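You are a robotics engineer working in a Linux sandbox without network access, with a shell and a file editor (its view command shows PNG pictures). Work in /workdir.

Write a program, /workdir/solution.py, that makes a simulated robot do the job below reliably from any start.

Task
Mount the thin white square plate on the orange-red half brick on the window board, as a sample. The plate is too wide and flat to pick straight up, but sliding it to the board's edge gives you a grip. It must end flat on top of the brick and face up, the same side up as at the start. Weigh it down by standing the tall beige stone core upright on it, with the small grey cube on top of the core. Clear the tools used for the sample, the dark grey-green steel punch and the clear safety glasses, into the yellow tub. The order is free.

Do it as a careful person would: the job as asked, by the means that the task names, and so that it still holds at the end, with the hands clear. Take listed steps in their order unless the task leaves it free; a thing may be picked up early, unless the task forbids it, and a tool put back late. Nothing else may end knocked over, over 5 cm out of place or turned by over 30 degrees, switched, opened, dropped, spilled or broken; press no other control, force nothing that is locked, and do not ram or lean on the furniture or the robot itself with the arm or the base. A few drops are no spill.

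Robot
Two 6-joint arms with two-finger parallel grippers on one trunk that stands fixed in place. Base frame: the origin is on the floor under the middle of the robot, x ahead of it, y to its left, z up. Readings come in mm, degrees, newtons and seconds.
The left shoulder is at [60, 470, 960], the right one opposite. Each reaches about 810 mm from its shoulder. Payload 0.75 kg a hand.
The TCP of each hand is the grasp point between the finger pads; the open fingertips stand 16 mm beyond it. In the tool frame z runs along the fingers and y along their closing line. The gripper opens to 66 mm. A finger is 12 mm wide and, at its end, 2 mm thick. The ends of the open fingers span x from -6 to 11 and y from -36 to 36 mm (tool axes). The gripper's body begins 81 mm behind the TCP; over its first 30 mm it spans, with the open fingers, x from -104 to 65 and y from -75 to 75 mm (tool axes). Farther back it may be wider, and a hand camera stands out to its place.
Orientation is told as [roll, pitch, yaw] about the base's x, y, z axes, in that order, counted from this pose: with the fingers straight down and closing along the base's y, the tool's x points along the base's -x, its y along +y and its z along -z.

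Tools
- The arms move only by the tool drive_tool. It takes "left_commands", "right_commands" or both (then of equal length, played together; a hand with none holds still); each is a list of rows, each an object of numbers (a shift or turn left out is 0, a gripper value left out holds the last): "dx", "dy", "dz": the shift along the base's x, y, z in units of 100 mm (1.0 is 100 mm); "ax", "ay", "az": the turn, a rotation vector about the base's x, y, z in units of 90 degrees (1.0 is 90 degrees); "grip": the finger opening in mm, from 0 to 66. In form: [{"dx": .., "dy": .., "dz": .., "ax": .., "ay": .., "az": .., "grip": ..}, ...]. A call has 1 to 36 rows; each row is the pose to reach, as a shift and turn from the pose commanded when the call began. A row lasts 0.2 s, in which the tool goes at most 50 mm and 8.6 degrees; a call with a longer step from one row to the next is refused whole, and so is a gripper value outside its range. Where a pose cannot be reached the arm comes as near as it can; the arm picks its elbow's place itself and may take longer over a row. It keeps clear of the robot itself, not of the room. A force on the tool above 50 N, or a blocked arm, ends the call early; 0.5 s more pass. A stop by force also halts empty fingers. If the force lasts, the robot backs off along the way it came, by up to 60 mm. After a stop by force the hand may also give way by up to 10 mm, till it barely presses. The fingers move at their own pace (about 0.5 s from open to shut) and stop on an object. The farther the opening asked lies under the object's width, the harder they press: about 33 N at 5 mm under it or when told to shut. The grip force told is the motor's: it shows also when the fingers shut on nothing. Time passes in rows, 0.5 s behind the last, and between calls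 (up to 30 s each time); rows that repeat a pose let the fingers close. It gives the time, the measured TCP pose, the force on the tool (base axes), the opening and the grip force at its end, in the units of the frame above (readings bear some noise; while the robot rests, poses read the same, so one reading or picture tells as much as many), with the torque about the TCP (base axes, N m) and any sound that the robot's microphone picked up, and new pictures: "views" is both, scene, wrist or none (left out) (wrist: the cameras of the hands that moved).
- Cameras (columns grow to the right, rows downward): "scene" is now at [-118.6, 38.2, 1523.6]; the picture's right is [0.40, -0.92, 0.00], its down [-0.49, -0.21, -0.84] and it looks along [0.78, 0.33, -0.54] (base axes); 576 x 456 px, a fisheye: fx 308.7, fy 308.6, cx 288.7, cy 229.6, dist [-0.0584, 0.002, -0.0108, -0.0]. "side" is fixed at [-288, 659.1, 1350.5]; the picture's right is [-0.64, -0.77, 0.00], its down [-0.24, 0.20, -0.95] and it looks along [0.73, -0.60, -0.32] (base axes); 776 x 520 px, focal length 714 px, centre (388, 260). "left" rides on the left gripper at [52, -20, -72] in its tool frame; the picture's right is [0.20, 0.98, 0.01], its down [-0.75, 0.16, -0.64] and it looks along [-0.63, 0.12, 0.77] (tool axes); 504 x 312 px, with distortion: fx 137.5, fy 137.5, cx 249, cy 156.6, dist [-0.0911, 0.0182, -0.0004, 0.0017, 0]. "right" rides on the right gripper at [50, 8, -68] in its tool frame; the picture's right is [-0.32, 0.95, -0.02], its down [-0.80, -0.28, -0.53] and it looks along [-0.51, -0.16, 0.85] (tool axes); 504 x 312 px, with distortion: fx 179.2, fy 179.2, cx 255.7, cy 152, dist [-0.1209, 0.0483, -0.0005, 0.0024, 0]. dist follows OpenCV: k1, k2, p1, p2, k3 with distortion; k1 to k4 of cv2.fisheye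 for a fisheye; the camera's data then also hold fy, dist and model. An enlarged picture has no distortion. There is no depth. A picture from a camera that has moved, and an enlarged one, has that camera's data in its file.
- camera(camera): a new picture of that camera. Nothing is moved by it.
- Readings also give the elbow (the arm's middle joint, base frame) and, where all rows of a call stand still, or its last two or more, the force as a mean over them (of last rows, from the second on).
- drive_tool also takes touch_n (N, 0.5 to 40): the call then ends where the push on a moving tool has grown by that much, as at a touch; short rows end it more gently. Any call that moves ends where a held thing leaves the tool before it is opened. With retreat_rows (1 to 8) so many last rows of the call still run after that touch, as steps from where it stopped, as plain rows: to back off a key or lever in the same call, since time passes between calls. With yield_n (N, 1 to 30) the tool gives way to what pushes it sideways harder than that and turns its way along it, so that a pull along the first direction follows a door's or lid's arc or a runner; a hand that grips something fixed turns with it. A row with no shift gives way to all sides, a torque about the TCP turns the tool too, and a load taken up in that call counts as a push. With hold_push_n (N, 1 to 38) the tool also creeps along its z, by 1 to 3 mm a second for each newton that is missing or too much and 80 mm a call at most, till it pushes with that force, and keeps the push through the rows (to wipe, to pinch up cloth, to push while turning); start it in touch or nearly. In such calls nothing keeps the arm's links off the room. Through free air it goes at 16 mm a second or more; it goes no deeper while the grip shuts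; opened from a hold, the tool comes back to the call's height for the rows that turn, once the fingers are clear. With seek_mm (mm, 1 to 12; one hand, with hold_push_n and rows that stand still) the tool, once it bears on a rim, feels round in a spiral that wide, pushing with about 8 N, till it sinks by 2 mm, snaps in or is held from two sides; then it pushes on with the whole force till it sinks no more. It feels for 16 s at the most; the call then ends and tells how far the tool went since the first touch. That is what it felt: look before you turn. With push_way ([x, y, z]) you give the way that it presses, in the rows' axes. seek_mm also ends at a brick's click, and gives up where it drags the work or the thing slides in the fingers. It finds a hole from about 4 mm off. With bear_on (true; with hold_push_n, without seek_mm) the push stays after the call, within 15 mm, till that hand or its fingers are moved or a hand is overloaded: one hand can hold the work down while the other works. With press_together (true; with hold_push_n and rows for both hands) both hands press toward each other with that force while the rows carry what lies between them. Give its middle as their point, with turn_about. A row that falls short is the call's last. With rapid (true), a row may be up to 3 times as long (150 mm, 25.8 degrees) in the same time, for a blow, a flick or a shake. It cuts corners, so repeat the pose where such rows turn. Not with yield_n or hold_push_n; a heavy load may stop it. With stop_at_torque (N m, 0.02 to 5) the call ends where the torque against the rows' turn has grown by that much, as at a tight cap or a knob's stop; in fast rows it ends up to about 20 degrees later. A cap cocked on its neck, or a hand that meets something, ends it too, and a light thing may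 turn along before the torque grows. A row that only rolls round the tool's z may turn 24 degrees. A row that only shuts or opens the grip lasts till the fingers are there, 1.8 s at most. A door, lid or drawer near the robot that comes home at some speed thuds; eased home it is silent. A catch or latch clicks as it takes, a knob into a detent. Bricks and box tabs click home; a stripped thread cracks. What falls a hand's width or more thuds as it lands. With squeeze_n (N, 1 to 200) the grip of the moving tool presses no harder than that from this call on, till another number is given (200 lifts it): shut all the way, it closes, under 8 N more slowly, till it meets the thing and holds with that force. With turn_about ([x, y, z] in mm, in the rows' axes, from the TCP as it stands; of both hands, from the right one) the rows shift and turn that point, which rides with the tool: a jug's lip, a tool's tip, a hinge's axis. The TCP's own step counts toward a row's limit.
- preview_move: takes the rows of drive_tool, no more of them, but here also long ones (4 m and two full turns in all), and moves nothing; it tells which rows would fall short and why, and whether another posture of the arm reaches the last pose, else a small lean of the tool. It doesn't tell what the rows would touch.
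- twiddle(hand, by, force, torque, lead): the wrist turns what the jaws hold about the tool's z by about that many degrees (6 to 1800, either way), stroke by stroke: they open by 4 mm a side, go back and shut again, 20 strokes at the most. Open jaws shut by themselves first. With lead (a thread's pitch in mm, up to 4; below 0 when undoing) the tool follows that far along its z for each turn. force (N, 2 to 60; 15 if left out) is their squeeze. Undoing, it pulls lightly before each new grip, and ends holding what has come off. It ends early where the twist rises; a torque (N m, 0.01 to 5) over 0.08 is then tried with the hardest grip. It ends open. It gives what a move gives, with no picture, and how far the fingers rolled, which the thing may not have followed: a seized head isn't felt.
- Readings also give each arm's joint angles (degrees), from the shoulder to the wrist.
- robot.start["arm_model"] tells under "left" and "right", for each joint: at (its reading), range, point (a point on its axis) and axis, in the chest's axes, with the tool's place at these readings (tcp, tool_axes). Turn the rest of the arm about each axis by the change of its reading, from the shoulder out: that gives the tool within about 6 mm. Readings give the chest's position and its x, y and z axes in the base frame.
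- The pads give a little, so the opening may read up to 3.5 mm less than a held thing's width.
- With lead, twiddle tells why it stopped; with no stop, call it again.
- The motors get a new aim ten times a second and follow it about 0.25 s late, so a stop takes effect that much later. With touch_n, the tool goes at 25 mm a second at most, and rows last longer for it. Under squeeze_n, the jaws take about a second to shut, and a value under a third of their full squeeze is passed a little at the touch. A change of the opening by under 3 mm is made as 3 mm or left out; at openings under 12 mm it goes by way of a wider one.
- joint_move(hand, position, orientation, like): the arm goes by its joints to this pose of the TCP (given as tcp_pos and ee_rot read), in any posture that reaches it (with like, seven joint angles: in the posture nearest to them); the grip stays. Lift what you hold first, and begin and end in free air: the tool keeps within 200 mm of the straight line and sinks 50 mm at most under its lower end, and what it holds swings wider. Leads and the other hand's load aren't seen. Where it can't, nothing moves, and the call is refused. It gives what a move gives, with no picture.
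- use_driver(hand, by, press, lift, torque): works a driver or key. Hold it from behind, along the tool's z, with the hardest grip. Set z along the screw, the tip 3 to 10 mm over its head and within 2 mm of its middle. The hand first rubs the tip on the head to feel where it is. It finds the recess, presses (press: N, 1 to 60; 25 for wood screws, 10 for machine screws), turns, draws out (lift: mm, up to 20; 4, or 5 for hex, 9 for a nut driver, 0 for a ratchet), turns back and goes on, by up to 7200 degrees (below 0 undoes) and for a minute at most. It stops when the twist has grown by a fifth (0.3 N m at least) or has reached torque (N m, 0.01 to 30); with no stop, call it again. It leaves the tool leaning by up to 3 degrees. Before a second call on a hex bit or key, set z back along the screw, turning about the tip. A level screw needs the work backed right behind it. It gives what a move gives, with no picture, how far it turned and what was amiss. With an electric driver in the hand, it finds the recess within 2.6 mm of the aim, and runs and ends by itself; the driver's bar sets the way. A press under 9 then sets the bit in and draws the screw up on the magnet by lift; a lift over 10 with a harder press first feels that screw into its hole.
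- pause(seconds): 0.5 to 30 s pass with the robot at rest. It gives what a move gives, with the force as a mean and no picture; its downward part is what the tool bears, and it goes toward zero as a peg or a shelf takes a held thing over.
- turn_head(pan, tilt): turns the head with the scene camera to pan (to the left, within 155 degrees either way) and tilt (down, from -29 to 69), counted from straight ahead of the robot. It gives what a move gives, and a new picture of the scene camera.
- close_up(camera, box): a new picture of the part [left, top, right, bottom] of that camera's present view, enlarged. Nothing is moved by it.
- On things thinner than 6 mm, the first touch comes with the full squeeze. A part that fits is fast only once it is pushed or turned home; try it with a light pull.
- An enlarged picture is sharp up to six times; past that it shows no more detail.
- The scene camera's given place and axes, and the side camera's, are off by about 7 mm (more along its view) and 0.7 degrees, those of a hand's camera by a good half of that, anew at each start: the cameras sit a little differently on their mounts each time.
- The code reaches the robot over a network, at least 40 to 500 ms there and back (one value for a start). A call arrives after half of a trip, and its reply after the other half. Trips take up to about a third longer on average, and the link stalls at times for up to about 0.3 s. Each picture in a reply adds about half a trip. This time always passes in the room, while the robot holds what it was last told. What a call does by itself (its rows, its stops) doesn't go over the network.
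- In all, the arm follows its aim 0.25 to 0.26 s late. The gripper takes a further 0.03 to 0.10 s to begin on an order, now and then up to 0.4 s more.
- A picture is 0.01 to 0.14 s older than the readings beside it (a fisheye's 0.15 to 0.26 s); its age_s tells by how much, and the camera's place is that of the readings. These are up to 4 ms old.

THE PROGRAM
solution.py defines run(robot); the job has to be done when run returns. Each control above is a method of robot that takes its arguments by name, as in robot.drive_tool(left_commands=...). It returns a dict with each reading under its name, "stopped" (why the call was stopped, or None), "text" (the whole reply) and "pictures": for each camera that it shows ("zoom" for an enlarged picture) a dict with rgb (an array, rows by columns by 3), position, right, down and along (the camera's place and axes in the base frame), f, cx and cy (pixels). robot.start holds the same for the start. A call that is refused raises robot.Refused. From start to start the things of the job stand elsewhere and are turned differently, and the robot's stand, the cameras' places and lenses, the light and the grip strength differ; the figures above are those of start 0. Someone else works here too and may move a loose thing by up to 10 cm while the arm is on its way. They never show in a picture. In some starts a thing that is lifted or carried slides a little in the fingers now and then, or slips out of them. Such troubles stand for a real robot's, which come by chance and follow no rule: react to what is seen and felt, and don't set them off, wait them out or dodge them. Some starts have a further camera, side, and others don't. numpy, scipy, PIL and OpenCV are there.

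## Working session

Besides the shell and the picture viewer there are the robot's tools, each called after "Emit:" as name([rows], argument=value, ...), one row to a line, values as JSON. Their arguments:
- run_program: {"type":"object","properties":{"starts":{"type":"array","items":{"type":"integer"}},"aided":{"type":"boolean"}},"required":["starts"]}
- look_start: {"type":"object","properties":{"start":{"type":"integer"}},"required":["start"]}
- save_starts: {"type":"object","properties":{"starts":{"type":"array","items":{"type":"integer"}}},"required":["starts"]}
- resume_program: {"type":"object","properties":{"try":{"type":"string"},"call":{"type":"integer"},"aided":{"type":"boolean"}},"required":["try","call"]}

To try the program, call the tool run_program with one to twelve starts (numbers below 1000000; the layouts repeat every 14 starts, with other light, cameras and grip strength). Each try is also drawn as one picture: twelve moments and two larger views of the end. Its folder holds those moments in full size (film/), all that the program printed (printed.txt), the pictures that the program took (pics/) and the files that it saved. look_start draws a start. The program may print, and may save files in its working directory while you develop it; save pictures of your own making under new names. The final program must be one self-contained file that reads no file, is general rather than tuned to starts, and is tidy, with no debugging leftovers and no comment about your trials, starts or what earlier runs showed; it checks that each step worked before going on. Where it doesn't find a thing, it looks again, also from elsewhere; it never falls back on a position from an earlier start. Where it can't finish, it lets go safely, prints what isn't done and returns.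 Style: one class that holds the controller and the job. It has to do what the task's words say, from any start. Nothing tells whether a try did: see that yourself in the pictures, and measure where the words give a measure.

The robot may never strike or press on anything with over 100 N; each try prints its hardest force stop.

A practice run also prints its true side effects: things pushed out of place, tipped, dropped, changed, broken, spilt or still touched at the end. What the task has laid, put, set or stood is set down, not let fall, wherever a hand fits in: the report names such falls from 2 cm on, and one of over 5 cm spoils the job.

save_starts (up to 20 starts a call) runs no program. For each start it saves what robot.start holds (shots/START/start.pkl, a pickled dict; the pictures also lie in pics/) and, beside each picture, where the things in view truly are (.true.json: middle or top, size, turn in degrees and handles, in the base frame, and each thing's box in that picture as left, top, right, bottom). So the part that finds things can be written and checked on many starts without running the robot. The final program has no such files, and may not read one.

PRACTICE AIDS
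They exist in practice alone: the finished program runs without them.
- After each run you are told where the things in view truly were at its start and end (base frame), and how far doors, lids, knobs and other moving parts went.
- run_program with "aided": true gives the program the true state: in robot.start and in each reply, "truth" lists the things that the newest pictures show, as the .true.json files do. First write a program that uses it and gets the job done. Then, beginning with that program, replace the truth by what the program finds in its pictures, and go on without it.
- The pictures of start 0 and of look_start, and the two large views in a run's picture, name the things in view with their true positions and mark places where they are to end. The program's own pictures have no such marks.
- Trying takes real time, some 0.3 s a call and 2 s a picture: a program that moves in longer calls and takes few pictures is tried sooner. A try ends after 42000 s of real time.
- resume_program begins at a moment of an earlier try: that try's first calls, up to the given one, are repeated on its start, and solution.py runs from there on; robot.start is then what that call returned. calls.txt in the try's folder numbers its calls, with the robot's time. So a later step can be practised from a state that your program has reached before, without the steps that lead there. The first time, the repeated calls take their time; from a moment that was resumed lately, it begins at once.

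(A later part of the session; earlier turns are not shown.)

```bash
cd /workdir && cat src/p3_move.py
```

```text
    # ---------------------------------------------------------------- keeping clear

    @staticmethod
    def surface_points(block, spacing):
        block = block.reshape(2, 2, 2, 3)
        lengths = [np.linalg.norm(np.diff(block, axis=axis), axis=-1).max() for axis in range(3)]
        weights = [np.linspace((1, 0), (0, 1), int(length / spacing) + 2) for length in lengths]
        grid = np.einsum("ai,bj,ck,ijkl->abcl", *weights, block)
        outer = np.ones(grid.shape[:3], bool)
        outer[1:-1, 1:-1, 1:-1] = False
        return grid[outer]

    def obstacles(self, ignore=()):
        """Name, pose and half size of all that an arm may meet."""
        boxes = [("table", np.eye(4), OWN_TABLE)] + [(name, self.board, ROOM[name]) for name in ROOM]
        if not self.things:
            boxes.append(("things", self.board, UNSURVEYED))
        found = [(name, frame @ self.shift(*np.mean(box, 0)), np.ptp(box, axis=0) / 2)
                 for name, frame, box in boxes]
        found += [(name, pose, np.array(SIZES[name]) / 2) for name, pose in self.things.items()]
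        return [obstacle for obstacle in found if obstacle[0] not in ignore]

    def gap(self, poses, points, obstacles, enough=40):
        """For each pose, the least distance from its points to the obstacles, up to enough."""
        gaps = np.full(len(poses), float(enough))
        middle = points.mean(0)
        radius = np.linalg.norm(points - middle, axis=1).max()
        for name, pose, half in obstacles:
            local = np.linalg.inv(pose) @ poses
            near = self.distance(name, half, self.apply(local, [middle]))[:, 0] - radius < gaps
            if near.any():
                distances = self.distance(name, half, self.apply(local[near], points))
                gaps[near] = np.minimum(gaps[near], distances.min(1))
        return gaps

    @staticmethod
    def distance(name, half, points):
        """The signed distance of points in an obstacle's frame from its surface."""
        x, y, z = np.moveaxis(points, -1, 0)
        if name == "core":
            beyond = [np.hypot(x, y) - half[X]]
        elif name == "tub":
            radius = np.interp(z, (-half[Z], half[Z]), (TUB_FOOT_RADIUS, half[X]))
            beyond = [np.abs(np.hypot(x, y) - radius + TUB_WALL / 2) - TUB_WALL / 2]
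        else:
            beyond = [np.abs(x) - half[X], np.abs(y) - half[Y]]
        beyond = np.array(beyond + [np.abs(z) - half[Z]])
        return np.sqrt((np.maximum(beyond, 0) ** 2).sum(0)) + np.minimum(beyond.max(0), 0)

    def thing_points(self, name):
        points = self.edge_models[name][0]
        return points[::len(points) // 250 + 1]

    def leeway(self, hand, joints):
        """How far postures are from the nearest joint limit."""
        angles = joints - self.joint_errors[hand]
        return np.minimum(angles - JOINT_LIMITS[0], JOINT_LIMITS[1] - angles).min(-1)

    def clearance(self, hand, joints, opening=None, touching=()):
        """The room round the arm in each posture. Fingers and load may be touching some obstacles."""
        links, everything, others = self.link_poses(hand, joints), self.obstacles(), self.obstacles(touching)
        parts = self.arm_parts(hand, self.opening(hand) if opening is None else opening)
        gaps = [self.gap(links[3], self.surface_points(block, 9), others) for _, block in parts[:2]]
        for link, block in parts[2:]:
            spacing, padding = (16, 2) if link == 3 else (30, 10)
            points = self.surface_points(block, spacing)
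            gaps.append(self.gap(links[link], points, everything, 40 + padding) - padding)
        if hand in self.held:
            name, in_hand = self.held[hand]
            gaps.append(self.gap(links[3] @ in_hand, self.thing_points(name), others))
        return np.min(gaps, 0)

    @staticmethod
    def difference(start, end):
        """The shift and the turn, as a rotation vector, that lead from poses to other poses."""
        turn = end[..., :3, :3] @ np.swapaxes(start[..., :3, :3], -1, -2)
        return end[..., :3, 3] - start[..., :3, 3], Rotation.from_matrix(turn).as_rotvec(degrees=True)

    def line(self, start, end, spacing=8):
        """Poses along the straight way between two poses."""
        offset, turn = self.difference(start, end)
        count = int(max(np.linalg.norm(offset), 3 * np.linalg.norm(turn)) / spacing) + 2
        shares = np.linspace(0, 1, count)[:, None]
        poses = self.shift(*(start[:3, 3] + shares * offset).T)
        poses[:, :3, :3] = Rotation.from_rotvec(shares * turn, degrees=True).as_matrix() @ start[:3, :3]
        return poses

    def between(self, hand, start, end):
        """Postures from one to another: a load goes straight, an empty hand by its joints."""
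        if hand in self.held:
            return self.joints_for(hand, self.line(*self.tool_pose(hand, np.array([start, end]))))
        return np.linspace(start, end, int(np.abs((end - start) * JOINT_LEVERS).sum() / 14) + 2)

    def route(self, hand, goal):
        """A clear way to a posture, by raised, drawn-back or folded postures where needed."""
        ends = np.array([self.joints(hand), goal])
        direct = self.between(hand, *ends)
        anchors = self.tool_pose(hand, direct[[0, len(direct) // 2, -1]])
        back, up = self.combinations((-40, 0, 50, 110, 180), (0, 30, 70, 130, 200))
        vias = self.joints_for(hand, (self.shift(-back, 0, up)[:, None] @ anchors).reshape(-1, 4, 4))
        if hand not in self.held:
            folded = np.tile(FOLDED, (16, 1))
            folded[:, 0], folded[:, 5] = self.combinations((*ends[:, 0], 45, 80), (*ends[:, 5], 0, 120))
            vias = np.vstack([vias, folded])
        vias = vias[self.leeway(hand, vias) > 4]
        nodes = np.vstack([ends, vias[self.clearance(hand, vias) > 20]])
        at_ends = self.clearance(hand, ends)
        for margin in (25, 12, 4) if at_ends[1] > 0 else ():
            costs = np.linalg.norm((nodes[:, None] - nodes) * JOINT_LEVERS, axis=-1) + 30
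            legs = {}
            while True:
                lengths, previous = dijkstra(costs, indices=0, return_predecessors=True)
                if np.isinf(lengths[1]):
                    break
                chain = [1]
                while chain[0] != 0:
                    chain.insert(0, previous[chain[0]])
                pairs = list(zip(chain, chain[1:]))
                unchecked = [pair for pair in pairs if pair not in legs]
                if not unchecked:
                    return [legs[pair] for pair in pairs]
                leg = legs[unchecked[0]] = self.between(hand, *nodes[list(unchecked[0])])
                away = np.linalg.norm((leg[:, None] - ends) * JOINT_LEVERS, axis=-1)
                needed = np.minimum((at_ends - 2 + 0.1 * away).min(1), margin)
                if (np.abs(np.diff(leg, axis=0)).max() > 15 or self.leeway(hand, leg).min() < 0
                        or (self.clearance(hand, leg) < needed).any()):
                    costs[unchecked[0]] = np.inf
        raise self.Setback(f"the {hand} arm has no clear way")

    # ---------------------------------------------------------------- moving

    def joint_loads(self, hand, joints):
        """For each joint, 1 and gravity's torque about it in N m: what its lag depends on."""
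        upper, fore, wrist, tool = self.link_poses(hand, joints)
        load = WEIGHTS[self.held[hand][0]] if hand in self.held else 0
        masses = [(0.9, fore), (0.8, wrist), (0.35 + load, tool)]
        axes = [(upper, Y, 0), (upper, Y, 1), (fore, Y, 1), (fore, X, SIDES[hand]), (wrist, Y, 1),
                (tool, Z, 0)]
        loads = np.ones(np.shape(joints) + (2,))
        for joint, (link, axis, sign) in enumerate(axes):
            lever = sum(mass * (at - link)[..., :3, 3] for mass, at in masses[joint // 2:])
            torque = np.cross(lever, (0, 0, -9.81e-3))
            loads[..., joint, 1] = sign * (torque * link[..., :3, axis]).sum(-1)
        return loads

    def send(self, hand, aims, **options):
        """Commands tool poses in turn, with more rows where a step is too long for one."""
        poses = [self.aims[hand]]
        for aim in aims:
            offset, turn = self.difference(poses[-1], aim)
            too_long = np.linalg.norm(offset) > 49 or np.linalg.norm(turn) > 8
            poses += list(self.line(poses[-1], aim, 22)[1:]) if too_long else [aim]
        poses = np.array(poses[1:])
        while len(poses):
            offsets, turns = self.difference(self.aims[hand], poses[:36])
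            fits = np.linalg.norm(np.diff(turns, axis=0), axis=1) < 8.5
            count = 1 + int(np.cumprod(fits).sum())
            rows = [dict(zip(("dx", "dy", "dz", "ax", "ay", "az"), map(float, row)))
                    for row in np.c_[offsets / 100, turns / 90][:count]]
            self.aims[hand], poses = poses[count - 1], poses[count:]
            self.drive(hand, rows, **options)

    def drive(self, hand, rows, **options):
        self.reading = self.robot.drive_tool(**{f"{hand}_commands": rows}, **options)
        if self.reading["stopped"]:
            self.aims[hand] = self.read_pose(hand)
            raise self.Setback(f"the {hand} arm was stopped: {self.reading['stopped']}")

    def follow(self, hand, path, pace, free=True):
        """Moves along postures at up to pace mm a row, aiming ahead by each joint's lag.

        A move that ends in free air teaches the lags.
        """
        offsets, turns = self.difference(*self.tool_pose(hand, np.array([path[:-1], path[1:]])))
        steps = np.max([np.linalg.norm(offsets, axis=1), 5.5 * np.linalg.norm(turns, axis=1),
                        4 * np.abs(np.diff(path, axis=0)).max(1)], 0)
        marks = np.r_[0, np.cumsum(steps + 1e-6)]
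        times = np.linspace(0, 1, int(1.5 * marks[-1] / pace) + 3)[1:]
        eased = marks[-1] * times ** 2 * (3 - 2 * times)
        targets = np.transpose([np.interp(eased, marks, angles) for angles in path.T])
        loads, each = self.joint_loads(hand, targets), np.arange(6)
        lags, rising, turning_point, aims = self.lags[hand], self.rising[hand], self.joints(hand), []
        for row, (target, load) in enumerate(zip(targets, loads)):
            ahead = targets[min(row + 1, len(targets) - 1)]
            moves = np.abs(ahead - turning_point) * JOINT_LEVERS > 0.9
            rising[moves] = (ahead > turning_point)[moves]
            turning_point[moves] = ahead[moves]
            aims.append(target - self.joint_errors[hand] - (lags[rising, each] * load).sum(1))
        self.send(hand, np.linalg.inv(self.base_errors[hand]) @ self.tool_pose(hand, np.array(aims)))
        if free:
            miss = np.clip(self.joints(hand) - path[-1], -1.5, 1.5)
            lags[rising, each] += loads[-1] * (miss / (loads[-1] ** 2).sum(1))[:, None]

    def miss(self, hand, pose):
        offset, turn = self.difference(self.tool(hand), pose)
        return np.linalg.norm(offset) + np.linalg.norm(turn)

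    def glide(self, hand, pose, pace=16, free=True):
        """Moves the tool straight to a pose."""
        path = self.joints_for(hand, self.line(self.tool(hand), pose))
        if np.abs(np.diff(path, axis=0)).max() > 25:
            raise self.Setback(f"the {hand} arm can't go straight there")
        self.follow(hand, path, pace, free)

    def settle(self, hand, pose, tolerance=1.5):
        for _ in range(4):
            if self.miss(hand, pose) > tolerance:
                self.glide(hand, pose)

    def feel(self, hand, pose, above, below):
        """Lowers the tool in small steps from above a pose till it bears on something."""
        aim = self.shift(z=above) @ pose
        self.glide(hand, aim, 10, free=False)
        for _ in range(int((above + below) / 2.5)):
            if self.tool(hand)[Z, 3] - aim[Z, 3] > 3:
                return aim
            aim, previous = self.shift(z=-2.5) @ aim, aim
            self.follow(hand, self.joints_for(hand, self.line(previous, aim)), 10, free=False)
        return None

    def travel(self, hand, pose):
        """Moves the tool to a pose by a clear way."""
        for leg in self.route(hand, self.joints_for(hand, pose)):
            self.follow(hand, leg, 28 if hand in self.held else 40)

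    def set_fingers(self, hand, opening, **options):
        self.drive(hand, [{"grip": float(opening)}] * 2, **options)

    def rest_pose(self, hand):
        return (self.shift(REST_X, SHOULDERS[hand][Y], REST_Z) @ self.turn(Z, -70 * SIDES[hand])
                @ self.turn(Y, 180))

    def reset_aim(self, hand):
        """Commands the present aim outright, so that later rows count from a known pose."""
        aim = self.aims[hand]
        angles = Rotation.from_matrix((aim @ self.turn(Y, 180))[:3, :3]).as_euler("xyz", degrees=True)
        self.reading = self.robot.joint_move(
            hand=hand, position=aim[:3, 3].tolist(), orientation=angles.tolist(),
            like=list(self.reading[f"{hand}_joint angles"]))

    def draw_back(self, hand):
        """Brings a hand to rest while the room is unknown: toward the trunk first, then sideways."""
        tool = self.tool(hand)
        self.glide(hand, self.shift(REST_X - tool[X, 3], 0, REST_Z - tool[Z, 3]) @ tool, 40, free=False)
        self.reset_aim(hand)
        self.glide(hand, self.rest_pose(hand), 40)

    def rest(self, hand):
        if self.miss(hand, self.rest_pose(hand)) > 40:
            self.travel(hand, self.rest_pose(hand))
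            self.reset_aim(hand)
```

```bash
cd /workdir && cat src/p6_plan.py src/p7_job.py
```

```text
    # ---------------------------------------------------------------- choosing grips and places

    def effort(self, hand, poses, opening, touching, lift=0, back=0):
        """How awkward each tool pose is, with the ways up and back from it; infinite if impossible."""
        stages = [poses] + [self.shift(z=lift * share) @ poses for share in (0.5, 1) if lift]
        stages += [poses @ self.shift(z=-back * share) for share in (0.5, 1) if back]
        joints = self.joints_for(hand, np.array(stages))
        leeway = self.leeway(hand, joints).min(0)
        room = np.where((leeway > 5) & (np.ptp(joints, axis=0).max(-1) < 75), 40.0, 0)
        for stage in joints:
            free = room > 1
            room[free] = np.minimum(room[free], self.clearance(hand, stage[free], opening, touching))
        return np.where(room > 1, 60 / (np.abs(room) + 3) + 30 / np.maximum(leeway, 1), np.inf)

    @staticmethod
    def heading(vector):
        return np.degrees(np.arctan2(vector[..., Y], vector[..., X]))

    def is_upright(self, name):
        return abs(self.things[name][Z, Z]) > 0.9

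    def grips(self, name):
        """Tool poses for gripping a thing as it lies, and how little each is liked."""
        if name == "plate":
            return self.plate_grips(self.things[name])
        pose = self.things[name]
        floor = pose[Z, 3] - self.height_of(name, pose)
        if name == "core" and self.is_upright(name):
            bearings, leans, tip_height = np.arange(0, 360, 10), np.arange(0, 81, 10), 0.68 * SIZES[name][Z]
        elif name == "cube":
            bearings, leans, tip_height = self.heading(pose[:, X]) + np.arange(0, 360, 90), np.arange(-20, 61, 5), 11
        else:
            bearings = self.heading(pose[:, Z if name == "core" else X]) + np.array([0, 180])
            leans, tip_height = np.arange(-40, 41, 5), 2.5 if name == "punch" else 7
        bearing, lean = self.combinations(bearings, leans)
        x, y, _ = self.apply(pose, [(12 if name == "punch" else 0, 0, 0)])[0]
        tips = self.shift(x, y, floor + tip_height + 5 * np.abs(np.sin(np.radians(lean))))
        inside = 0 if name in TOOLS else 14 * np.sin(np.radians(lean))
        tips = tips @ self.turn(Z, bearing) @ self.shift(inside)
        return self.hand_pose(tips, 0, lean) @ self.shift(-PAD_X, 0, -FINGERTIP), np.abs(lean - 20) / 25

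    def plate_grips(self, plate):
        """Grips on the overhang of the plate. Fingers that slope will tilt it on its far rim."""
        slant, pitch, spin = self.combinations(np.arange(-50, 51, 5), np.arange(2, 27, 3), (-90, 90))
        bearing = self.heading(self.board[:, X]) + slant
        corner = np.radians((bearing - self.heading(plate[:, X]) + 45) % 90 - 45)
        half, slope = SIZES["plate"][X] / 2, np.radians(slant)
        rim, far = half / np.cos(corner), half * (np.cos(corner) + np.abs(np.sin(corner)))
        tip = np.maximum((self.on_board(plate)[X] + 6 + 5 * np.abs(np.sin(slope))) / np.cos(slope), rim - 28)
        grips = (self.shift(*plate[:3, 3]) @ self.turn(Z, bearing) @ self.shift(far) @ self.turn(Y, pitch)
                 @ self.shift(-far - tip) @ self.turn(Y, 90) @ self.turn(Z, spin)
                 @ self.shift(-PAD_X, 0, -FINGERTIP))
        rise = (far + tip) * np.sin(np.radians(pitch))
        return grips, np.where((rim - tip > 15) & (rise < 22), pitch / 3 + (28 - rim + tip) / 3, np.inf)

    def in_hand(self, name, grips, pose):
        """The thing's pose in the tool's frame once the fingers have closed on it."""
        if name == "plate":
            bearing = self.heading(grips[..., :3, Z])
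            pitch = -np.degrees(np.arcsin(grips[..., Z, Z]))
            pose = (self.shift(*pose[:3, 3]) @ self.turn(Z, bearing) @ self.shift(50) @ self.turn(Y, pitch)
                    @ self.shift(-50) @ self.turn(Z, self.heading(pose[:, X]) - bearing))
        in_hand = np.linalg.inv(grips) @ pose
        in_hand[..., Y, 3] = 0
        return in_hand

    def places(self, name, in_hand):
        """Tool poses for setting a held thing where it belongs, and how little each is liked."""
        if name in TOOLS:
            things, costs = self.places_in_tub(name)
        elif name == "plate":
            return self.places_on_brick(in_hand)
        else:
            bearing, roll = self.combinations(np.arange(0, 360, 10), (0, 180) if name == "core" else (0,))
            things = (self.top_of(SUPPORTS[name]) @ self.shift(z=SIZES[name][Z] / 2)
                      @ self.turn(Z, bearing) @ self.turn(X, roll))
            costs = np.zeros(len(things))
        return things @ np.linalg.inv(in_hand), costs

    def places_in_tub(self, name):
        """Poses of a tool that stands aslant in the tub, its lower end near the wall."""
        bearing, slant, aside, way = self.combinations(np.arange(0, 360, 15), (42, 50, 58, 66), (-22, 0, 22), (0, 180))
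        attitude = self.turn(Y, -slant) @ self.turn(Z, way)
        points = self.apply(attitude, self.thing_points(name))
        points[..., Z] += (TUB_WALL + self.height_of(name, attitude))[:, None]
        radius = np.interp(points[..., Z], (0, SIZES["tub"][Z]), (TUB_FOOT_RADIUS, SIZES["tub"][X] / 2))
        chord = np.sqrt(np.maximum((radius - TUB_WALL - 9) ** 2 - (points[..., Y] + aside[:, None]) ** 2, 0))
        floor = self.shift(*self.things["tub"][:2, 3], self.board[Z, 3] + TUB_WALL)
        poses = (floor @ self.turn(Z, bearing)
                 @ self.shift((-chord - points[..., X]).max(1), aside, self.height_of(name, attitude)) @ attitude)
        costs = slant / 8
        for other, pose in self.cleared.items():
            gaps = self.gap(poses, self.thing_points(name), [(other, pose, np.array(SIZES[other]) / 2)])
            costs = costs + np.maximum(8 - gaps, 0) / 2
        return poses, costs

    def places_on_brick(self, in_hand):
        """Poses that lay the plate's far rim on the brick while the lower finger stays beside it."""
        brick, top = self.things["brick"], self.top_of("brick")
        bearing, pitch, short = self.combinations(np.arange(-120, 121, 5), np.arange(0, 22, 3), np.arange(0, 40, 2))
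        spin = 90 * np.sign(in_hand[Y, Z])
        poses = self.turn(Z, bearing) @ self.turn(Y, 90 + pitch) @ self.turn(Z, spin)
        middles = (top @ self.turn(Z, bearing) @ self.shift(-short))[:, :3, 3]
        poses[:, :3, 3] = middles - (poses @ in_hand)[:, :3, 3]
        half = np.array(SIZES["brick"])[:2] / 2

        def outside(frames, points):
            return (np.abs(self.apply(np.linalg.inv(brick) @ frames, points))[..., :2] - half).max(-1)

        tips = self.corners((PAD_X - 6, 0, FINGERTIP), (PAD_X + 6, 0, FINGERTIP))
        margin = -outside(poses @ in_hand, [(0, 0, 0)])[:, 0]
        usable = (outside(poses, tips).min(1) > 3.5) & (margin > 10)
        poses, low = poses[usable], -np.array(SIZES["plate"]) / 2
        underside = self.surface_points(self.corners(low, low * (-1, -1, 1)), 6)
        heights = self.apply(poses @ in_hand, underside)[..., Z]
        poses[:, Z, 3] += top[Z, 3] - np.where(outside(poses @ in_hand, underside) < 0, heights, np.inf).min(1)
        return poses, (pitch / 4 + short / 8 + 40 / np.maximum(margin, 1))[usable]

    def lift_for(self, name):
        """How far above its place a thing is brought before it is lowered."""
        return SIZES["tub"][Z] + 15 if name in TOOLS else 30

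    def best_place(self, hand, name, places):
        """The least cost among tool poses for setting a thing down, and that pose."""
        poses, costs = places
        if not len(poses):
            return np.inf, None
        touching = ("board", name, SUPPORTS.get(name), "brick" if name == "core" else None)
        costs = costs + self.effort(hand, poses, GRIPS[name][0], touching, self.lift_for(name), 0 if name in TOOLS else 60)
        return costs.min(), poses[costs.argmin()]

    def best_grip(self, name, grips, pose, places):
        """The cost, hand and tool pose of the grip that best serves to pick and then place a thing."""
        best, everything = (np.inf, None, None), self.things
        for hand in self.hands:
            costs = grips[1] + self.effort(hand, grips[0], GRIPS[name][0], ("board", name), 40, 60)
            self.things = {other: at for other, at in everything.items() if other != name}
            for index in np.argsort(costs)[:150]:
                if costs[index] + 2 < best[0]:
                    in_hand = self.in_hand(name, grips[0][index], pose)
                    cost = costs[index] + self.best_place(hand, name, places(name, in_hand))[0]
                    best = (cost, hand, grips[0][index]) if cost < best[0] else best
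            self.things = everything
        return best

    def way_to_edge(self):
        """Two shifts of the plate, past the other things, to where its overhang is easy to grip."""
        plate = self.things["plate"]
        start = self.on_board(plate)[:2]
        obstacles = self.obstacles(("board", "table", "plate"))

        def moved(spots):
            return self.shift(*((spots - start) @ self.board[:2, :2].T).T) @ plate

        xs, ys = np.arange(0, BOARD_DEPTH, 3), np.arange(0, WORK_SPAN[1], 3)
        gaps = self.gap(moved(np.transpose(self.combinations(xs, ys))), self.thing_points("plate")[::3], obstacles)
        gaps = gaps.reshape(len(xs), len(ys))

        def toil(begin, end):
            spots = np.clip(np.linspace(begin, end, 40) / 3 + 0.5, 0, np.array(gaps.shape) - 1).astype(int)
            crowding = 400 / np.maximum(gaps[spots[..., X], spots[..., Y]], 1) ** 2
            return np.linalg.norm(end - begin, axis=-1) * (1 + crowding.mean(0)) / 40

        vias, options = np.transpose(self.combinations(xs[12::4], ys[60::4])), []
        for y in np.arange(200, 701, 20):
            end = np.array([PLATE_INSET, y])
            grips, costs = self.plate_grips(moved(end))
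            costs = [costs + self.effort(hand, grips, GRIPS["plate"][0], ("board", "plate"), 40, 60)
                     for hand in self.hands]
            toils = toil(start, vias) + toil(vias, end)
            options.append((np.min(costs) + toils.min(), [vias[toils.argmin()], end]))
        cost, way = min(options, key=lambda option: option[0])
        if cost > 300:
            raise self.Setback("the plate has no clear way to the edge")
        return (np.array(way) - start) @ self.board[:2, :2].T

    def best_press(self, way, opening):
        """The hand and tool pose for dragging the plate along shifts, with the fingertips on it."""
        bearing, lean = self.combinations(np.arange(0, 360, 15), (0, 12, 24, 36, 48))
        presses = self.hand_pose(self.top_of("plate") @ self.shift(*PRESS_BIAS), bearing, lean) @ self.shift(-PAD_X - 4 * (lean > 0), 0, -FINGERTIP)
        corners, options = np.vstack([(0, 0), way]), []
        shifts = np.vstack([np.linspace(a, b, 5) for a, b in zip(corners, corners[1:])])
        for hand in self.hands:
            costs = lean / 12 + np.max([self.effort(hand, self.shift(*shift) @ presses, opening,
                                                    ("board", "plate", "brick"), 40) for shift in shifts], 0)
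            options.append((costs.min(), hand, presses[costs.argmin()]))
        cost, hand, press = min(options, key=lambda option: option[0])
        if np.isinf(cost):
            raise self.Setback("no hand gets at the plate")
        return hand, press

    # ---------------------------------------------------------------- the job

    def approach(self, hand, name, pose, hover):
        """Goes near a thing and looks at it again. Gives the tool pose for where it really is."""
        planned = self.things[name]
        self.travel(hand, hover)
        self.relocate(name, self.look_at(planned, hand))
        offset, turn = self.difference(planned, self.things[name])
        if np.linalg.norm(offset) > 9 or np.linalg.norm(turn) > 12:
            raise self.Setback(f"the {name} has been moved")
        return self.shift(*offset) @ pose

    def pick(self, name, hand, grip):
        opening, least_width, force = GRIPS[name]
        self.set_fingers(hand, opening)
        grip = self.approach(hand, name, grip, grip @ self.shift(z=-60))
        for back in (45, 12):
            self.settle(hand, grip @ self.shift(z=-back))
        self.glide(hand, grip, 8, free=False)
        self.set_fingers(hand, 0, squeeze_n=force)
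        if self.opening(hand) < least_width:
            self.set_fingers(hand, opening)
            self.glide(hand, grip @ self.shift(z=-60))
            raise self.Setback(f"the fingers missed the {name}")
        self.held[hand] = name, self.in_hand(name, self.tool(hand), self.things.pop(name))
        self.glide(hand, self.shift(z=40) @ grip, 10)

    def refit_load(self, hand, views):
        """Finds how the held thing has slid or swung between the pads."""
        name, in_hand = self.held[hand]
        tool = self.tool(hand)
        evidence = self.evidence_near(name, tool @ in_hand, views, self.things)
        pads = tool @ self.turn(X, 90)
        score, pose = self.refine(name, tool @ in_hand, evidence, pads, (0.8, 0.3))
        rival_score, rival = self.search(name, tool @ in_hand, evidence, pads, (24, 24), 30)
        self.held[hand] = name, np.linalg.inv(tool) @ (rival if rival_score > 1.2 * score else pose)

    def put(self, hand):
        name = self.held[hand][0]
        support, above = SUPPORTS.get(name, "tub"), self.shift(z=self.lift_for(name))
        for looks in range(5):
            cost, pose = self.best_place(hand, name, self.places(*self.held[hand]))
            if np.isinf(cost):
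                raise self.Setback(f"the {name} can't be set down as it is held")
            if looks and self.miss(hand, above @ pose) < 12:
                break
            self.travel(hand, above @ pose)
            views = self.look_at(above @ pose @ self.held[hand][1], hand)
            self.refit_load(hand, views)
            self.relocate(support, views[::-1])
        self.settle(hand, self.shift(z=20) @ pose)
        if self.feel(hand, pose, 7, 15) is None:
            raise self.Setback(f"the {name} found nothing to rest on")
        lies = self.tool(hand) @ self.held.pop(hand)[1]
        self.set_fingers(hand, GRIPS[name][0])
        if name in TOOLS:
            self.cleared[name] = lies
            self.glide(hand, above @ pose)
        else:
            self.things[name] = lies
            self.glide(hand, self.tool(hand) @ self.shift(z=-60), 10)

    def drag_plate(self, way):
        hand, press = self.best_press(way, 24)
        self.set_fingers(hand, 24)
        press = self.approach(hand, "plate", press, self.shift(z=40) @ press)
        self.settle(hand, self.shift(z=15) @ press)
        aim = self.feel(hand, press, 5, 12)
        if aim is None:
            raise self.Setback("the fingers didn't meet the plate")
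        start, aim = self.tool(hand), self.shift(z=-2) @ aim
        stops = [aim] + [self.shift(*shift) @ aim for shift in way]
        path = np.vstack([self.line(a, b) for a, b in zip(stops, stops[1:])])
        self.follow(hand, self.joints_for(hand, path), 10, free=False)
        self.glide(hand, self.shift(z=40) @ self.tool(hand), 10)

    def lies_on_support(self, name):
        return self.things[name][Z, 3] > self.top_of(SUPPORTS[name])[Z, 3] > self.board[Z, 3] + 30

    def step(self):
        self.survey()
        for name in TOOLS + tuple(SUPPORTS):
            if name in self.cleared:
                continue
            if name in SUPPORTS and self.lies_on_support(name):
                offset = (self.things["brick"] - self.things[name])[:2, 3]
                if name == "plate" and np.linalg.norm(offset) > 7 and not self.lies_on_support("core"):
                    self.drag_plate([offset])
                    return False
                continue
            cost, hand, grip = self.best_grip(name, self.grips(name), self.things[name], self.places)
            if name == "plate" and (hand is None or self.on_board(self.things[name])[X] > PLATE_INSET + 5):
                self.drag_plate(self.way_to_edge())
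                return False
            if hand is None:
                raise self.Setback(f"no hand gets at the {name}")
            self.pick(name, hand, grip)
            self.put(hand)
            return False
        return True
```

```bash
cd /workdir && cat src/p4_calib.py src/p5_find.py
```

```text
    # ---------------------------------------------------------------- the board and the calibration

    def find_board(self, view):
        """Sets the board's frame by its white front face, a bright line that ends at the corner."""
        level = self.shift(z=self.board[Z, 3])
        xs, ys = np.arange(150, 520), np.arange(-540, 620, 2)
        plan, seen = self.plan_view(view, level, xs, ys)
        light = cv2.blur(self.log_image(plan, 1).mean(2), (3, 1))
        step = np.roll(light, 2, 0) - np.roll(light, -2, 0)
        band = cv2.blur(light, (1, 5))
        ridge = np.roll(band, 4, 0) - np.maximum(np.roll(band, -5, 0), np.roll(band, 16, 0))
        ridge = np.clip(ridge, 0, 0.3) * cv2.erode(seen.astype(np.uint8), np.ones((41, 3)))
        columns = np.arange(len(ys))
        slopes, starts = self.combinations(np.arange(-0.3, 0.3, 0.004), np.arange(30, len(xs) - 30, 2))
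        lines = np.clip(starts[:, None] + np.outer(slopes, ys), 8, len(xs) - 9).astype(int)
        rows = lines[ridge[lines, columns].sum(1).argmax()]
        bright = ridge[rows, columns] > 0.4 * np.percentile(ridge[rows, columns], 70)
        end = np.cumsum(bright - 0.6).argmin()
        bright[:end] = False
        if bright.sum() < 200:
            raise self.Setback("the board's edge isn't to be seen")
        rows = rows - 6 + step[rows + np.arange(-6, 7)[:, None], columns].argmax(0)
        points = np.float32(np.c_[ys, xs[rows]][bright])
        run, rise, y, x = cv2.fitLine(points, cv2.DIST_HUBER, 0, 0.01, 0.001).ravel()
        self.board = (self.shift(x + (ys[end] - y) * rise / run, ys[end]) @ level
                      @ self.turn(Z, -np.degrees(np.arctan(rise / run))))

    def board_plan(self, view):
        return self.plan_view(view, self.board, np.arange(BOARD_DEPTH), np.arange(*WORK_SPAN))

    def grain(self, view):
        """The speckles of the board as seen from above, and where the view shows them."""
        plan, seen = self.board_plan(view)
        image = self.log_image(plan, 1.3)
        image = np.dstack([image.mean(2), image[..., 0] - image[..., 2]])
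        return np.tanh((image - cv2.GaussianBlur(image, (0, 0), 6)) / 0.08) * seen[..., None], seen

    def match_grain(self, view, scene, reach, half=16):
        """Pixels of a hand's view and of the scene view that show the same spots of the board."""
        grain, seen = self.grain(view)
        reference = np.pad(self.grain(scene)[0], ((reach, reach), (reach, reach), (0, 0)))
        size, pairs = 2 * half + 1, []
        for i, j in itertools.product(*[range(0, length - size, 16) for length in seen.shape]):
            if not seen[i:i + size, j:j + size].all():
                continue
            scores = cv2.matchTemplate(reference[i:i + size + 2 * reach, j:j + size + 2 * reach],
                                       grain[i:i + size, j:j + size], cv2.TM_CCOEFF_NORMED)
            _, best, _, (b, a) = cv2.minMaxLoc(scores)
            if best < 0.5 or not (0 < a < 2 * reach and 0 < b < 2 * reach):
                continue
            before, after = scores[[a - 1, a], [b, b - 1]], scores[[a + 1, a], [b, b + 1]]
            peak = (a, b) + (before - after) / (2 * (before + after - 2 * best) - 1e-9)
            scores[max(a - 4, 0):a + 5, max(b - 4, 0):b + 5] = -1
            if scores.max() < best - 0.12:
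                pairs.append([(i, j), (i, j) + peak - reach])
        if len(pairs) < 12:
            return None
        pairs = np.swapaxes(pairs, 0, 1) + (half, half + WORK_SPAN[0])
        _, agree = cv2.findHomography(*pairs, cv2.RANSAC, 0.5 + reach / 14)
        if agree is None or agree.sum() < 12:
            return None
        pairs = pairs[:, agree.ravel() > 0][:, ::int(agree.sum()) // 60 + 1]
        spots = self.apply(self.board, np.pad(pairs, ((0, 0), (0, 0), (0, 1))))
        return view, self.project(view, spots[0]), self.project(scene, spots[1])

    def adjust(self, scene, matches):
        """Fits the errors of the arms and the cameras' mounts, and the board's height, to matched spots."""
        def small_pose(values):
            return self.make_pose(values[:3], Rotation.from_rotvec(values[3:] / 10, degrees=True))

        def residuals(values):
            self.board[Z, 3] = USUAL_BOARD_HEIGHT + 15 * values[0]
            self.mount_errors["scene"] = small_pose(7 * values[1:7])
            for hand, own in zip(SIDES, values[7:].reshape(2, 3, 6)):
                shoulder = self.shift(*SHOULDERS[hand])
                self.joint_errors[hand], self.mount_errors[hand] = 2 * own[0], small_pose(4 * own[1])
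                self.base_errors[hand] = shoulder @ small_pose(4 * own[2]) @ np.linalg.inv(shoulder)
            misses = [self.project(view, self.unproject(scene, spots, self.board[Z, 3])) - pixels
                      for view, pixels, spots in matches]
            return np.r_[1.5 * np.concatenate(misses).ravel(), values]

        residuals(least_squares(residuals, np.zeros(43), loss="soft_l1", max_nfev=15).x)

    def hand_pose(self, position, bearing, lean, spin=0.0):
        """Tool poses with the fingers leaning from straight down toward a bearing."""
        return position @ self.turn(Z, bearing) @ self.turn(Y, 180 - lean) @ self.turn(Z, spin)

    def outlooks(self, hand, count):
        """Clear postures, as unlike as can be, from which a hand's camera looks at the board."""
        ranges = np.array([(150, 700), (-100, 100), (-20, 65), (-130, 130), (260, 400)])
        y, bearing, lean, spin, distance = np.random.default_rng(0).uniform(*ranges.T, (12000, 5)).T
        poses = self.hand_pose(self.board @ self.shift(BOARD_DEPTH / 2, y), bearing, lean, spin)
        sight = self.mounts[hand] @ self.turn(X, -6) @ self.shift(z=distance)
        joints = self.joints_for(hand, poses @ self.shift(*-sight[:, :3, 3].T))
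        merit = -(poses @ sight)[:, Z, Z] - 0.5
        usable = (self.leeway(hand, joints) > 10) & (merit > 0.1)
        usable[usable] = self.clearance(hand, joints[usable]) > 35
        joints, merit, chosen = joints[usable], merit[usable], [self.joints(hand)]
        for _ in range(min(count, len(joints))):
            novelty = np.linalg.norm((joints[:, None] - chosen) * JOINT_LEVERS, axis=-1).min(1)
            chosen.append(joints[np.argmax(novelty * np.sqrt(merit))])
        tour = [chosen.pop(0)]
        while chosen:
            tour.append(chosen.pop(np.abs(np.array(chosen) - tour[-1]).max(1).argmin()))
        return [self.tool_pose(hand, posture) for posture in tour[1:]]

    def views_from_hands(self, count):
        views = []
        for hand in self.hands:
            for pose in self.outlooks(hand, count):
                self.travel(hand, pose)
                views.append(self.hand_view(hand))
            self.rest(hand)
        return views

    def calibrate(self):
        """Finds the board, and the true places of cameras and hands from their views of it."""
        for hand in SIDES:
            self.draw_back(hand)
        self.reading = self.robot.turn_head(pan=10, tilt=48)
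        self.head_picture = self.reading["pictures"]["scene"]
        scene = self.scene_view(self.apply(self.board, self.corners((210, -480, 0), (620, 620, 150))))
        self.find_board(scene)
        views = self.views_from_hands(8)
        for reach in (50, 10, 6):
            matches = [self.match_grain(view, scene, reach) for view in views]
            matches = [match for match in matches if match]
            if len(matches) < 3:
                raise self.Setback("the hands' cameras don't make out the board")
            self.adjust(scene, matches)
            self.find_board(scene)
        for camera in {"scene"} | {view["camera"] for view in views}:
            plans = [self.board_plan(view) for view in views + [scene] if view["camera"] == camera]
            self.board_colours[camera] = np.median(
                np.vstack([self.log_image(plan, 1)[seen] for plan, seen in plans]), 0)
        self.hands = [hand for hand in SIDES if sum(view["camera"] == hand for view, _, _ in matches) > 2]

    # ---------------------------------------------------------------- finding things

    def convex_parts(self, name):
        half = np.array(SIZES[name]) / 2
        if name == "tub":
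            return [self.rod((0, 0, -half[Z]), (0, 0, half[Z]), TUB_FOOT_RADIUS, half[X], 48)]
        if name == "core":
            return [self.rod((0, 0, -half[Z]), (0, 0, half[Z]), half[X], sides=32)]
        if name == "punch":
            return [self.rod((-51, 0, 0), (79, 0, 0), 12, sides=6),
                    self.rod((-91, 0, 0), (-51, 0, 0), 2.5, 10, 6),
                    self.rod((79, 0, 0), (91, 0, 0), 11, sides=6)]
        if name == "glasses":
            bow = [(-66, -2), (-40, -16.5), (40, -16.5), (66, -2)]
            wires = [(2.2, [(x, y, 16) for x, y in bow]),
                     (2.2, [(66, -2, 15), (-30, 15, 0.5), (-50, 17, -17)]),
                     (2.2, [(-66, -2, 15), (30, 9.5, 1.5), (50, 11.5, -16)]),
                     (0.4, [(-66, -2, 13)] + [(x, y, -18.5) for x, y in bow] + [(66, -2, 13)])]
            return [self.rod(a, b, radius) for radius, line in wires for a, b in zip(line, line[1:])]
        bevel = {"brick": 4, "plate": 1}.get(name, 0)
        return [np.vstack([self.corners(-inner, inner) for inner in half - bevel * (1 - np.eye(3))])]

    def edge_model(self, name):
        """Points on a thing's edges, each with the edge's direction and its two faces' normals."""
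        samples = []
        for part in self.convex_parts(name):
            hull = ConvexHull(part)
            for face, neighbours in enumerate(hull.neighbors):
                for corner, other in enumerate(neighbours):
                    normals = hull.equations[[face, other], :3]
                    start, end = part[np.delete(hull.simplices[face], corner)]
                    length = np.linalg.norm(end - start)
                    if face < other and normals[0] @ normals[1] < 0.9999:
                        count = int(length / 4)
                        samples += [(start + (end - start) * (i + 0.5) / count,
                                     (end - start) / length, *normals) for i in range(count)]
        return np.swapaxes(samples, 0, 1)

    def outline(self, name, pose, view):
        """The edge points that a view would show of a thing, their direction bins, inner points."""
        points, directions, first, second = self.edge_models[name]
        to_eye = (np.linalg.inv(pose) @ self.camera_pose(view))[:3, 3] - points
        facing = (first * to_eye).sum(1) > 0, (second * to_eye).sum(1) > 0
        sharp = ((first * second).sum(1) < 0.3) & (name != "glasses")
        shown = (facing[0] != facing[1]) | (facing[0] & sharp)
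        edge = self.apply(pose, points[shown])
        step = self.project(view, edge + directions[shown] @ pose[:3, :3].T) - self.project(view, edge)
        bins = np.round(np.arctan2(step[:, 1], step[:, 0]) / np.pi * EDGE_BINS).astype(int)
        inner = np.transpose(self.combinations(*[(-0.3, 0, 0.3)] * 3)) * SIZES[name]
        if name == "glasses":
            inner[:, Y] = -16.5
        return edge, bins % EDGE_BINS, self.apply(pose, inner)

    @staticmethod
    def log_image(rgb, blur):
        return np.log(cv2.GaussianBlur(rgb.astype(np.float32), (0, 0), blur) + 8)

    def edge_maps(self, view):
        """For each direction, how clearly a straight edge runs through each pixel, from 0 to 1."""
        if "edges" not in view:
            image = self.log_image(view["rgb"], 0.6)
            image = 2 * image - image.mean(2, keepdims=True)
            rows, columns = np.mgrid[-8:9, -8:9]
            maps = []
            for angle in np.arange(EDGE_BINS) * np.pi / EDGE_BINS:
                along = columns * np.cos(angle) + rows * np.sin(angle)
                across = rows * np.cos(angle) - columns * np.sin(angle)
                halves = []
                for middle in (-3.5, 3.5):
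                    kernel = across * np.exp(-across ** 2 / 1.6 - (along - middle) ** 2 / 8)
                    kernel -= np.abs(kernel) * kernel.sum() / np.abs(kernel).sum()
                    halves.append(cv2.filter2D(image, -1, 2 * kernel / np.abs(kernel).sum()))
                maps.append(np.sqrt(np.maximum(np.einsum("ijk,ijk->ij", *halves) / 3, 0)))
            maps = np.maximum(np.array(maps) - 0.7 * np.roll(maps, EDGE_BINS // 2, 0), 0)
            view["edges"] = maps / (maps + 0.1)
        return view["edges"]

    def evidence(self, name, view, hidden):
        """Edge maps and the thing's colour map; hidden pixels speak neither for nor against it."""
        image = self.log_image(view["rgb"], 1.5) - self.board_colours[view["camera"]]
        usual, spread = np.float32(COLOURS[name])
        tones = cv2.transform(image, np.array([(1, -1, 0), (0, -1, 1), (0, 1, 0)]))
        colour = 1 / (1 + (((tones - usual) / spread) ** 2).mean(2) ** 2)
        maps = np.concatenate([self.edge_maps(view), colour[None]], dtype=np.float32)
        seen = cv2.erode((view["seen"] & ~hidden).astype(np.uint8), np.ones((5, 5)), borderValue=0) > 0
        maps[:-1, ~seen], maps[-1, ~seen] = UNSEEN, 0.5
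        return view, maps, seen

    def rate(self, name, pose, offsets, evidence, most=200):
        """How well the pictures bear out the thing at a pose, shifted by each of the offsets."""
        pose, offsets = self.shift(*offsets.mean(0)) @ pose, offsets - offsets.mean(0)
        total = 0
        for view, maps, _ in evidence:
            edge, bins, inner = self.outline(name, pose, view)
            every = len(edge) // most + 1
            edge, bins, inner = edge[::every], bins[::every], inner[::2]
            camera = view["lens"] @ np.linalg.inv(self.camera_pose(view))[:3]
            base = np.float32(np.vstack([edge, inner]) @ camera[:, :3].T + camera[:, 3]).T
            u, v, depth = base[:, None] + np.float32(camera[:, :3] @ offsets.T)[:, :, None]
            depth = np.maximum(depth, 1)
            columns = np.clip(u / depth + 0.5, 0, maps.shape[2] - 1).astype(np.int32)
            rows = np.clip(v / depth + 0.5, 0, maps.shape[1] - 1).astype(np.int32)
            layers = np.r_[bins, np.full(len(inner), EDGE_BINS)].astype(np.int32)
            values = maps.take((layers * maps.shape[1] + rows) * maps.shape[2] + columns)
            total += values[:, :len(edge)].mean(1) * (0.3 + 0.7 * values[:, len(edge):].mean(1))
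        return total / len(evidence)

    def refine(self, name, pose, evidence, frame, steps=(1.5, 0.4)):
        """The best pose nearby, shifted in the frame's x and y and turned about its z."""
        radius = np.linalg.norm(SIZES[name]) / 2
        for step in steps:
            offsets = np.transpose(self.combinations(*[np.arange(-4, 5) * step] * 2)) @ frame[:3, :2].T
            turned = self.turned(name, pose, frame, np.degrees(np.arange(-3, 4) * step / radius))
            scores = np.array([self.rate(name, each, offsets, evidence) for each in turned])
            i, j = np.unravel_index(scores.argmax(), scores.shape)
            pose = self.shift(*offsets[j]) @ turned[i]
        return scores.max(), pose

    @staticmethod
    def turned(name, pose, frame, angles):
        """A thing's pose turned on the spot about the frame's z, unless that changes nothing."""
        if name in ("tub", "core") and abs(pose[:3, Z] @ frame[:3, Z]) > 0.99:
            return pose[None]
        poses = np.tile(pose, (len(angles), 1, 1))
        turns = Rotation.from_rotvec(np.outer(angles, frame[:3, Z]), degrees=True)
        poses[:, :3, :3] = turns.as_matrix() @ pose[:3, :3]
        return poses

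    def search(self, name, pose, evidence, frame, reach, swing):
        """The best score and pose within reach along the frame's x and y, and swing about its z."""
        coarse = [(view, np.array([cv2.dilate(layer, np.ones((5, 5))) for layer in maps]), seen)
                  for view, maps, seen in evidence]
        y, x = self.combinations(*[np.arange(-far, far + 1, 4) for far in reach[::-1]])
        offsets = np.c_[x, y] @ frame[:3, :2].T
        count = int(np.radians(swing) * np.linalg.norm(SIZES[name]) / 10) + 1
        turned = self.turned(name, pose, frame, np.linspace(-swing, swing, 2 * count + 1))
        strips = np.array_split(offsets, int(reach[1] / 80) + 1)
        scores = np.array([np.concatenate([self.rate(name, each, strip, coarse, 50) for strip in strips])
                           for each in turned])
        best_turn, best = scores.argmax(0), scores.max(0)
        found = []
        while len(found) < 4 + 2 * len(strips) and best.max() > 0.7 * scores.max():
            j = best.argmax()
            guess = self.shift(*offsets[j]) @ turned[best_turn[j]]
            guesses = self.turned(name, guess, frame, (0, 180) if swing >= 180 else (0,))
            found += [self.refine(name, each, evidence, frame, (1.5,)) for each in guesses]
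            best[np.linalg.norm(offsets - offsets[j], axis=1) < 9] = 0
        return self.refine(name, max(found, key=lambda each: each[0])[1], evidence, frame, (1.0, 0.3))

    def height_of(self, name, pose):
        """How far a thing's middle is above its lowest point."""
        return -(np.vstack(self.convex_parts(name)) @ pose[..., Z, :3, None]).min((-2, -1))

    def top_of(self, name):
        """A level frame in the middle of a thing's top."""
        pose = self.things[name]
        return self.shift(*pose[:3, 3]) @ self.shift(z=self.height_of(name, pose))

    def on_board(self, pose):
        return (np.linalg.inv(self.board) @ pose)[..., :3, 3]

    def hidden_by(self, view, things):
        blocks = [self.apply(pose, np.vstack(self.convex_parts(name))) for name, pose in things.items()]
        return self.covered(view, blocks, 1)

    def find(self, name, views, found):
        """The best score and pose of a thing anywhere on the board or on its support."""
        evidence = [self.evidence(name, view, self.hidden_by(view, found)) for view in views]
        middle = self.board @ self.shift(BOARD_DEPTH / 2, np.mean(WORK_SPAN))
        reach, results = (BOARD_DEPTH / 2, np.ptp(WORK_SPAN) / 2 - 30), []
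        support = found.get(SUPPORTS.get(name))
        if support is not None:
            rise = self.height_of(SUPPORTS[name], support) + SIZES[name][Z] / 2
            bare = [self.evidence(name, view, np.zeros_like(view["seen"])) for view in views]
            score, pose = self.search(name, self.shift(*support[:3, 3]) @ self.shift(z=rise), bare,
                                      self.board, (36, 36), SWINGS[name])
            if name == "plate" or self.on_board(support)[Z] > self.height_of(SUPPORTS[name], support) + 20:
                results.append((0.85 * score, pose))
        for roll in ROLLS.get(name, (0,)):
            attitude = self.turn(X, roll)
            pose = middle @ self.shift(z=self.height_of(name, attitude)) @ attitude
            results.append(self.search(name, pose, evidence, self.board, reach, SWINGS[name]))
            if max(score for score, _ in results) > 1.4 * LEAST_SCORE:
                break
        return max(results, key=lambda result: result[0])

    def survey(self):
        """Finds all things outside the tub, with the arms at rest; if need be, from the hands too."""
        for hand in SIDES:
            self.rest(hand)
        space = self.corners((-60, WORK_SPAN[0], 0), (BOARD_DEPTH, WORK_SPAN[1], 190))
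        views, found = [self.scene_view(self.apply(self.board, space))], {}
        for name in SIZES:
            if name in self.cleared:
                continue
            score, pose = self.find(name, views[:1], found)
            if score < LEAST_SCORE:
                views += [] if views[1:] else self.views_from_hands(2)
                score, pose = self.find(name, views, found)
                score = max(self.scores(name, pose, views, found))
            if score > 0.85 * LEAST_SCORE:
                found[name] = pose
        self.things = found

    def evidence_near(self, name, pose, views, things):
        """Evidence for a thing near a pose, hidden where other things are nearer to the camera."""
        things = {**things, **{held: self.tool(hand) @ at for hand, (held, at) in self.held.items()}}
        evidence = []
        for view in views:
            eye = self.camera_pose(view)
            nearer = {other: at for other, at in things.items() if other != name
                      and np.linalg.norm((at - eye)[:3, 3]) < np.linalg.norm((pose - eye)[:3, 3])}
            evidence.append(self.evidence(name, view, self.hidden_by(view, nearer)))
        return evidence

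    def scores(self, name, pose, views, things):
        return [self.refine(name, pose, [each], self.board)[0]
                for each in self.evidence_near(name, pose, views, things)]

    def share_seen(self, name, pose, evidence):
        view, _, seen = evidence
        pixels = np.clip(self.project(view, self.outline(name, pose, view)[0]), 0,
                         np.array(seen.shape[::-1]) - 1).astype(int)
        return seen[pixels[:, 1], pixels[:, 0]].mean()

    def look_at(self, pose, hand):
        """Views of the space round a pose, from the head and from a hand."""
        return [self.scene_view(self.corners((-110, -170, -70), (110, 170, 90)) + pose[:3, 3]),
                self.hand_view(hand)]

    def relocate(self, name, views):
        """Finds a thing again near its last place, by the last view that shows it well."""
        pose = self.things[name]
        evidence = self.evidence_near(name, pose, views, self.things)
        fits = [self.refine(name, pose, [each], self.board) for each in evidence]
        score, rival = self.search(name, pose, evidence, self.board, (110, 110), SWINGS[name])
        if np.linalg.norm((rival - pose)[:3, 3]) > 6:
            rivals = [self.refine(name, rival, [each], self.board) for each in evidence]
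            if sum(fit[0] for fit in rivals) > 1.2 * sum(fit[0] for fit in fits):
                fits, pose = rivals, rival
        confirmed = False
        for (score, fitted), each in zip(fits, evidence):
            share = self.share_seen(name, fitted, each)
            if share > 0.4 and score > 0.65 * UNSEEN + share * (0.9 * LEAST_SCORE - 0.65 * UNSEEN):
                confirmed, self.things[name] = True, fitted
        if not confirmed:
            raise self.Setback(f"the {name} isn't where it was")
```

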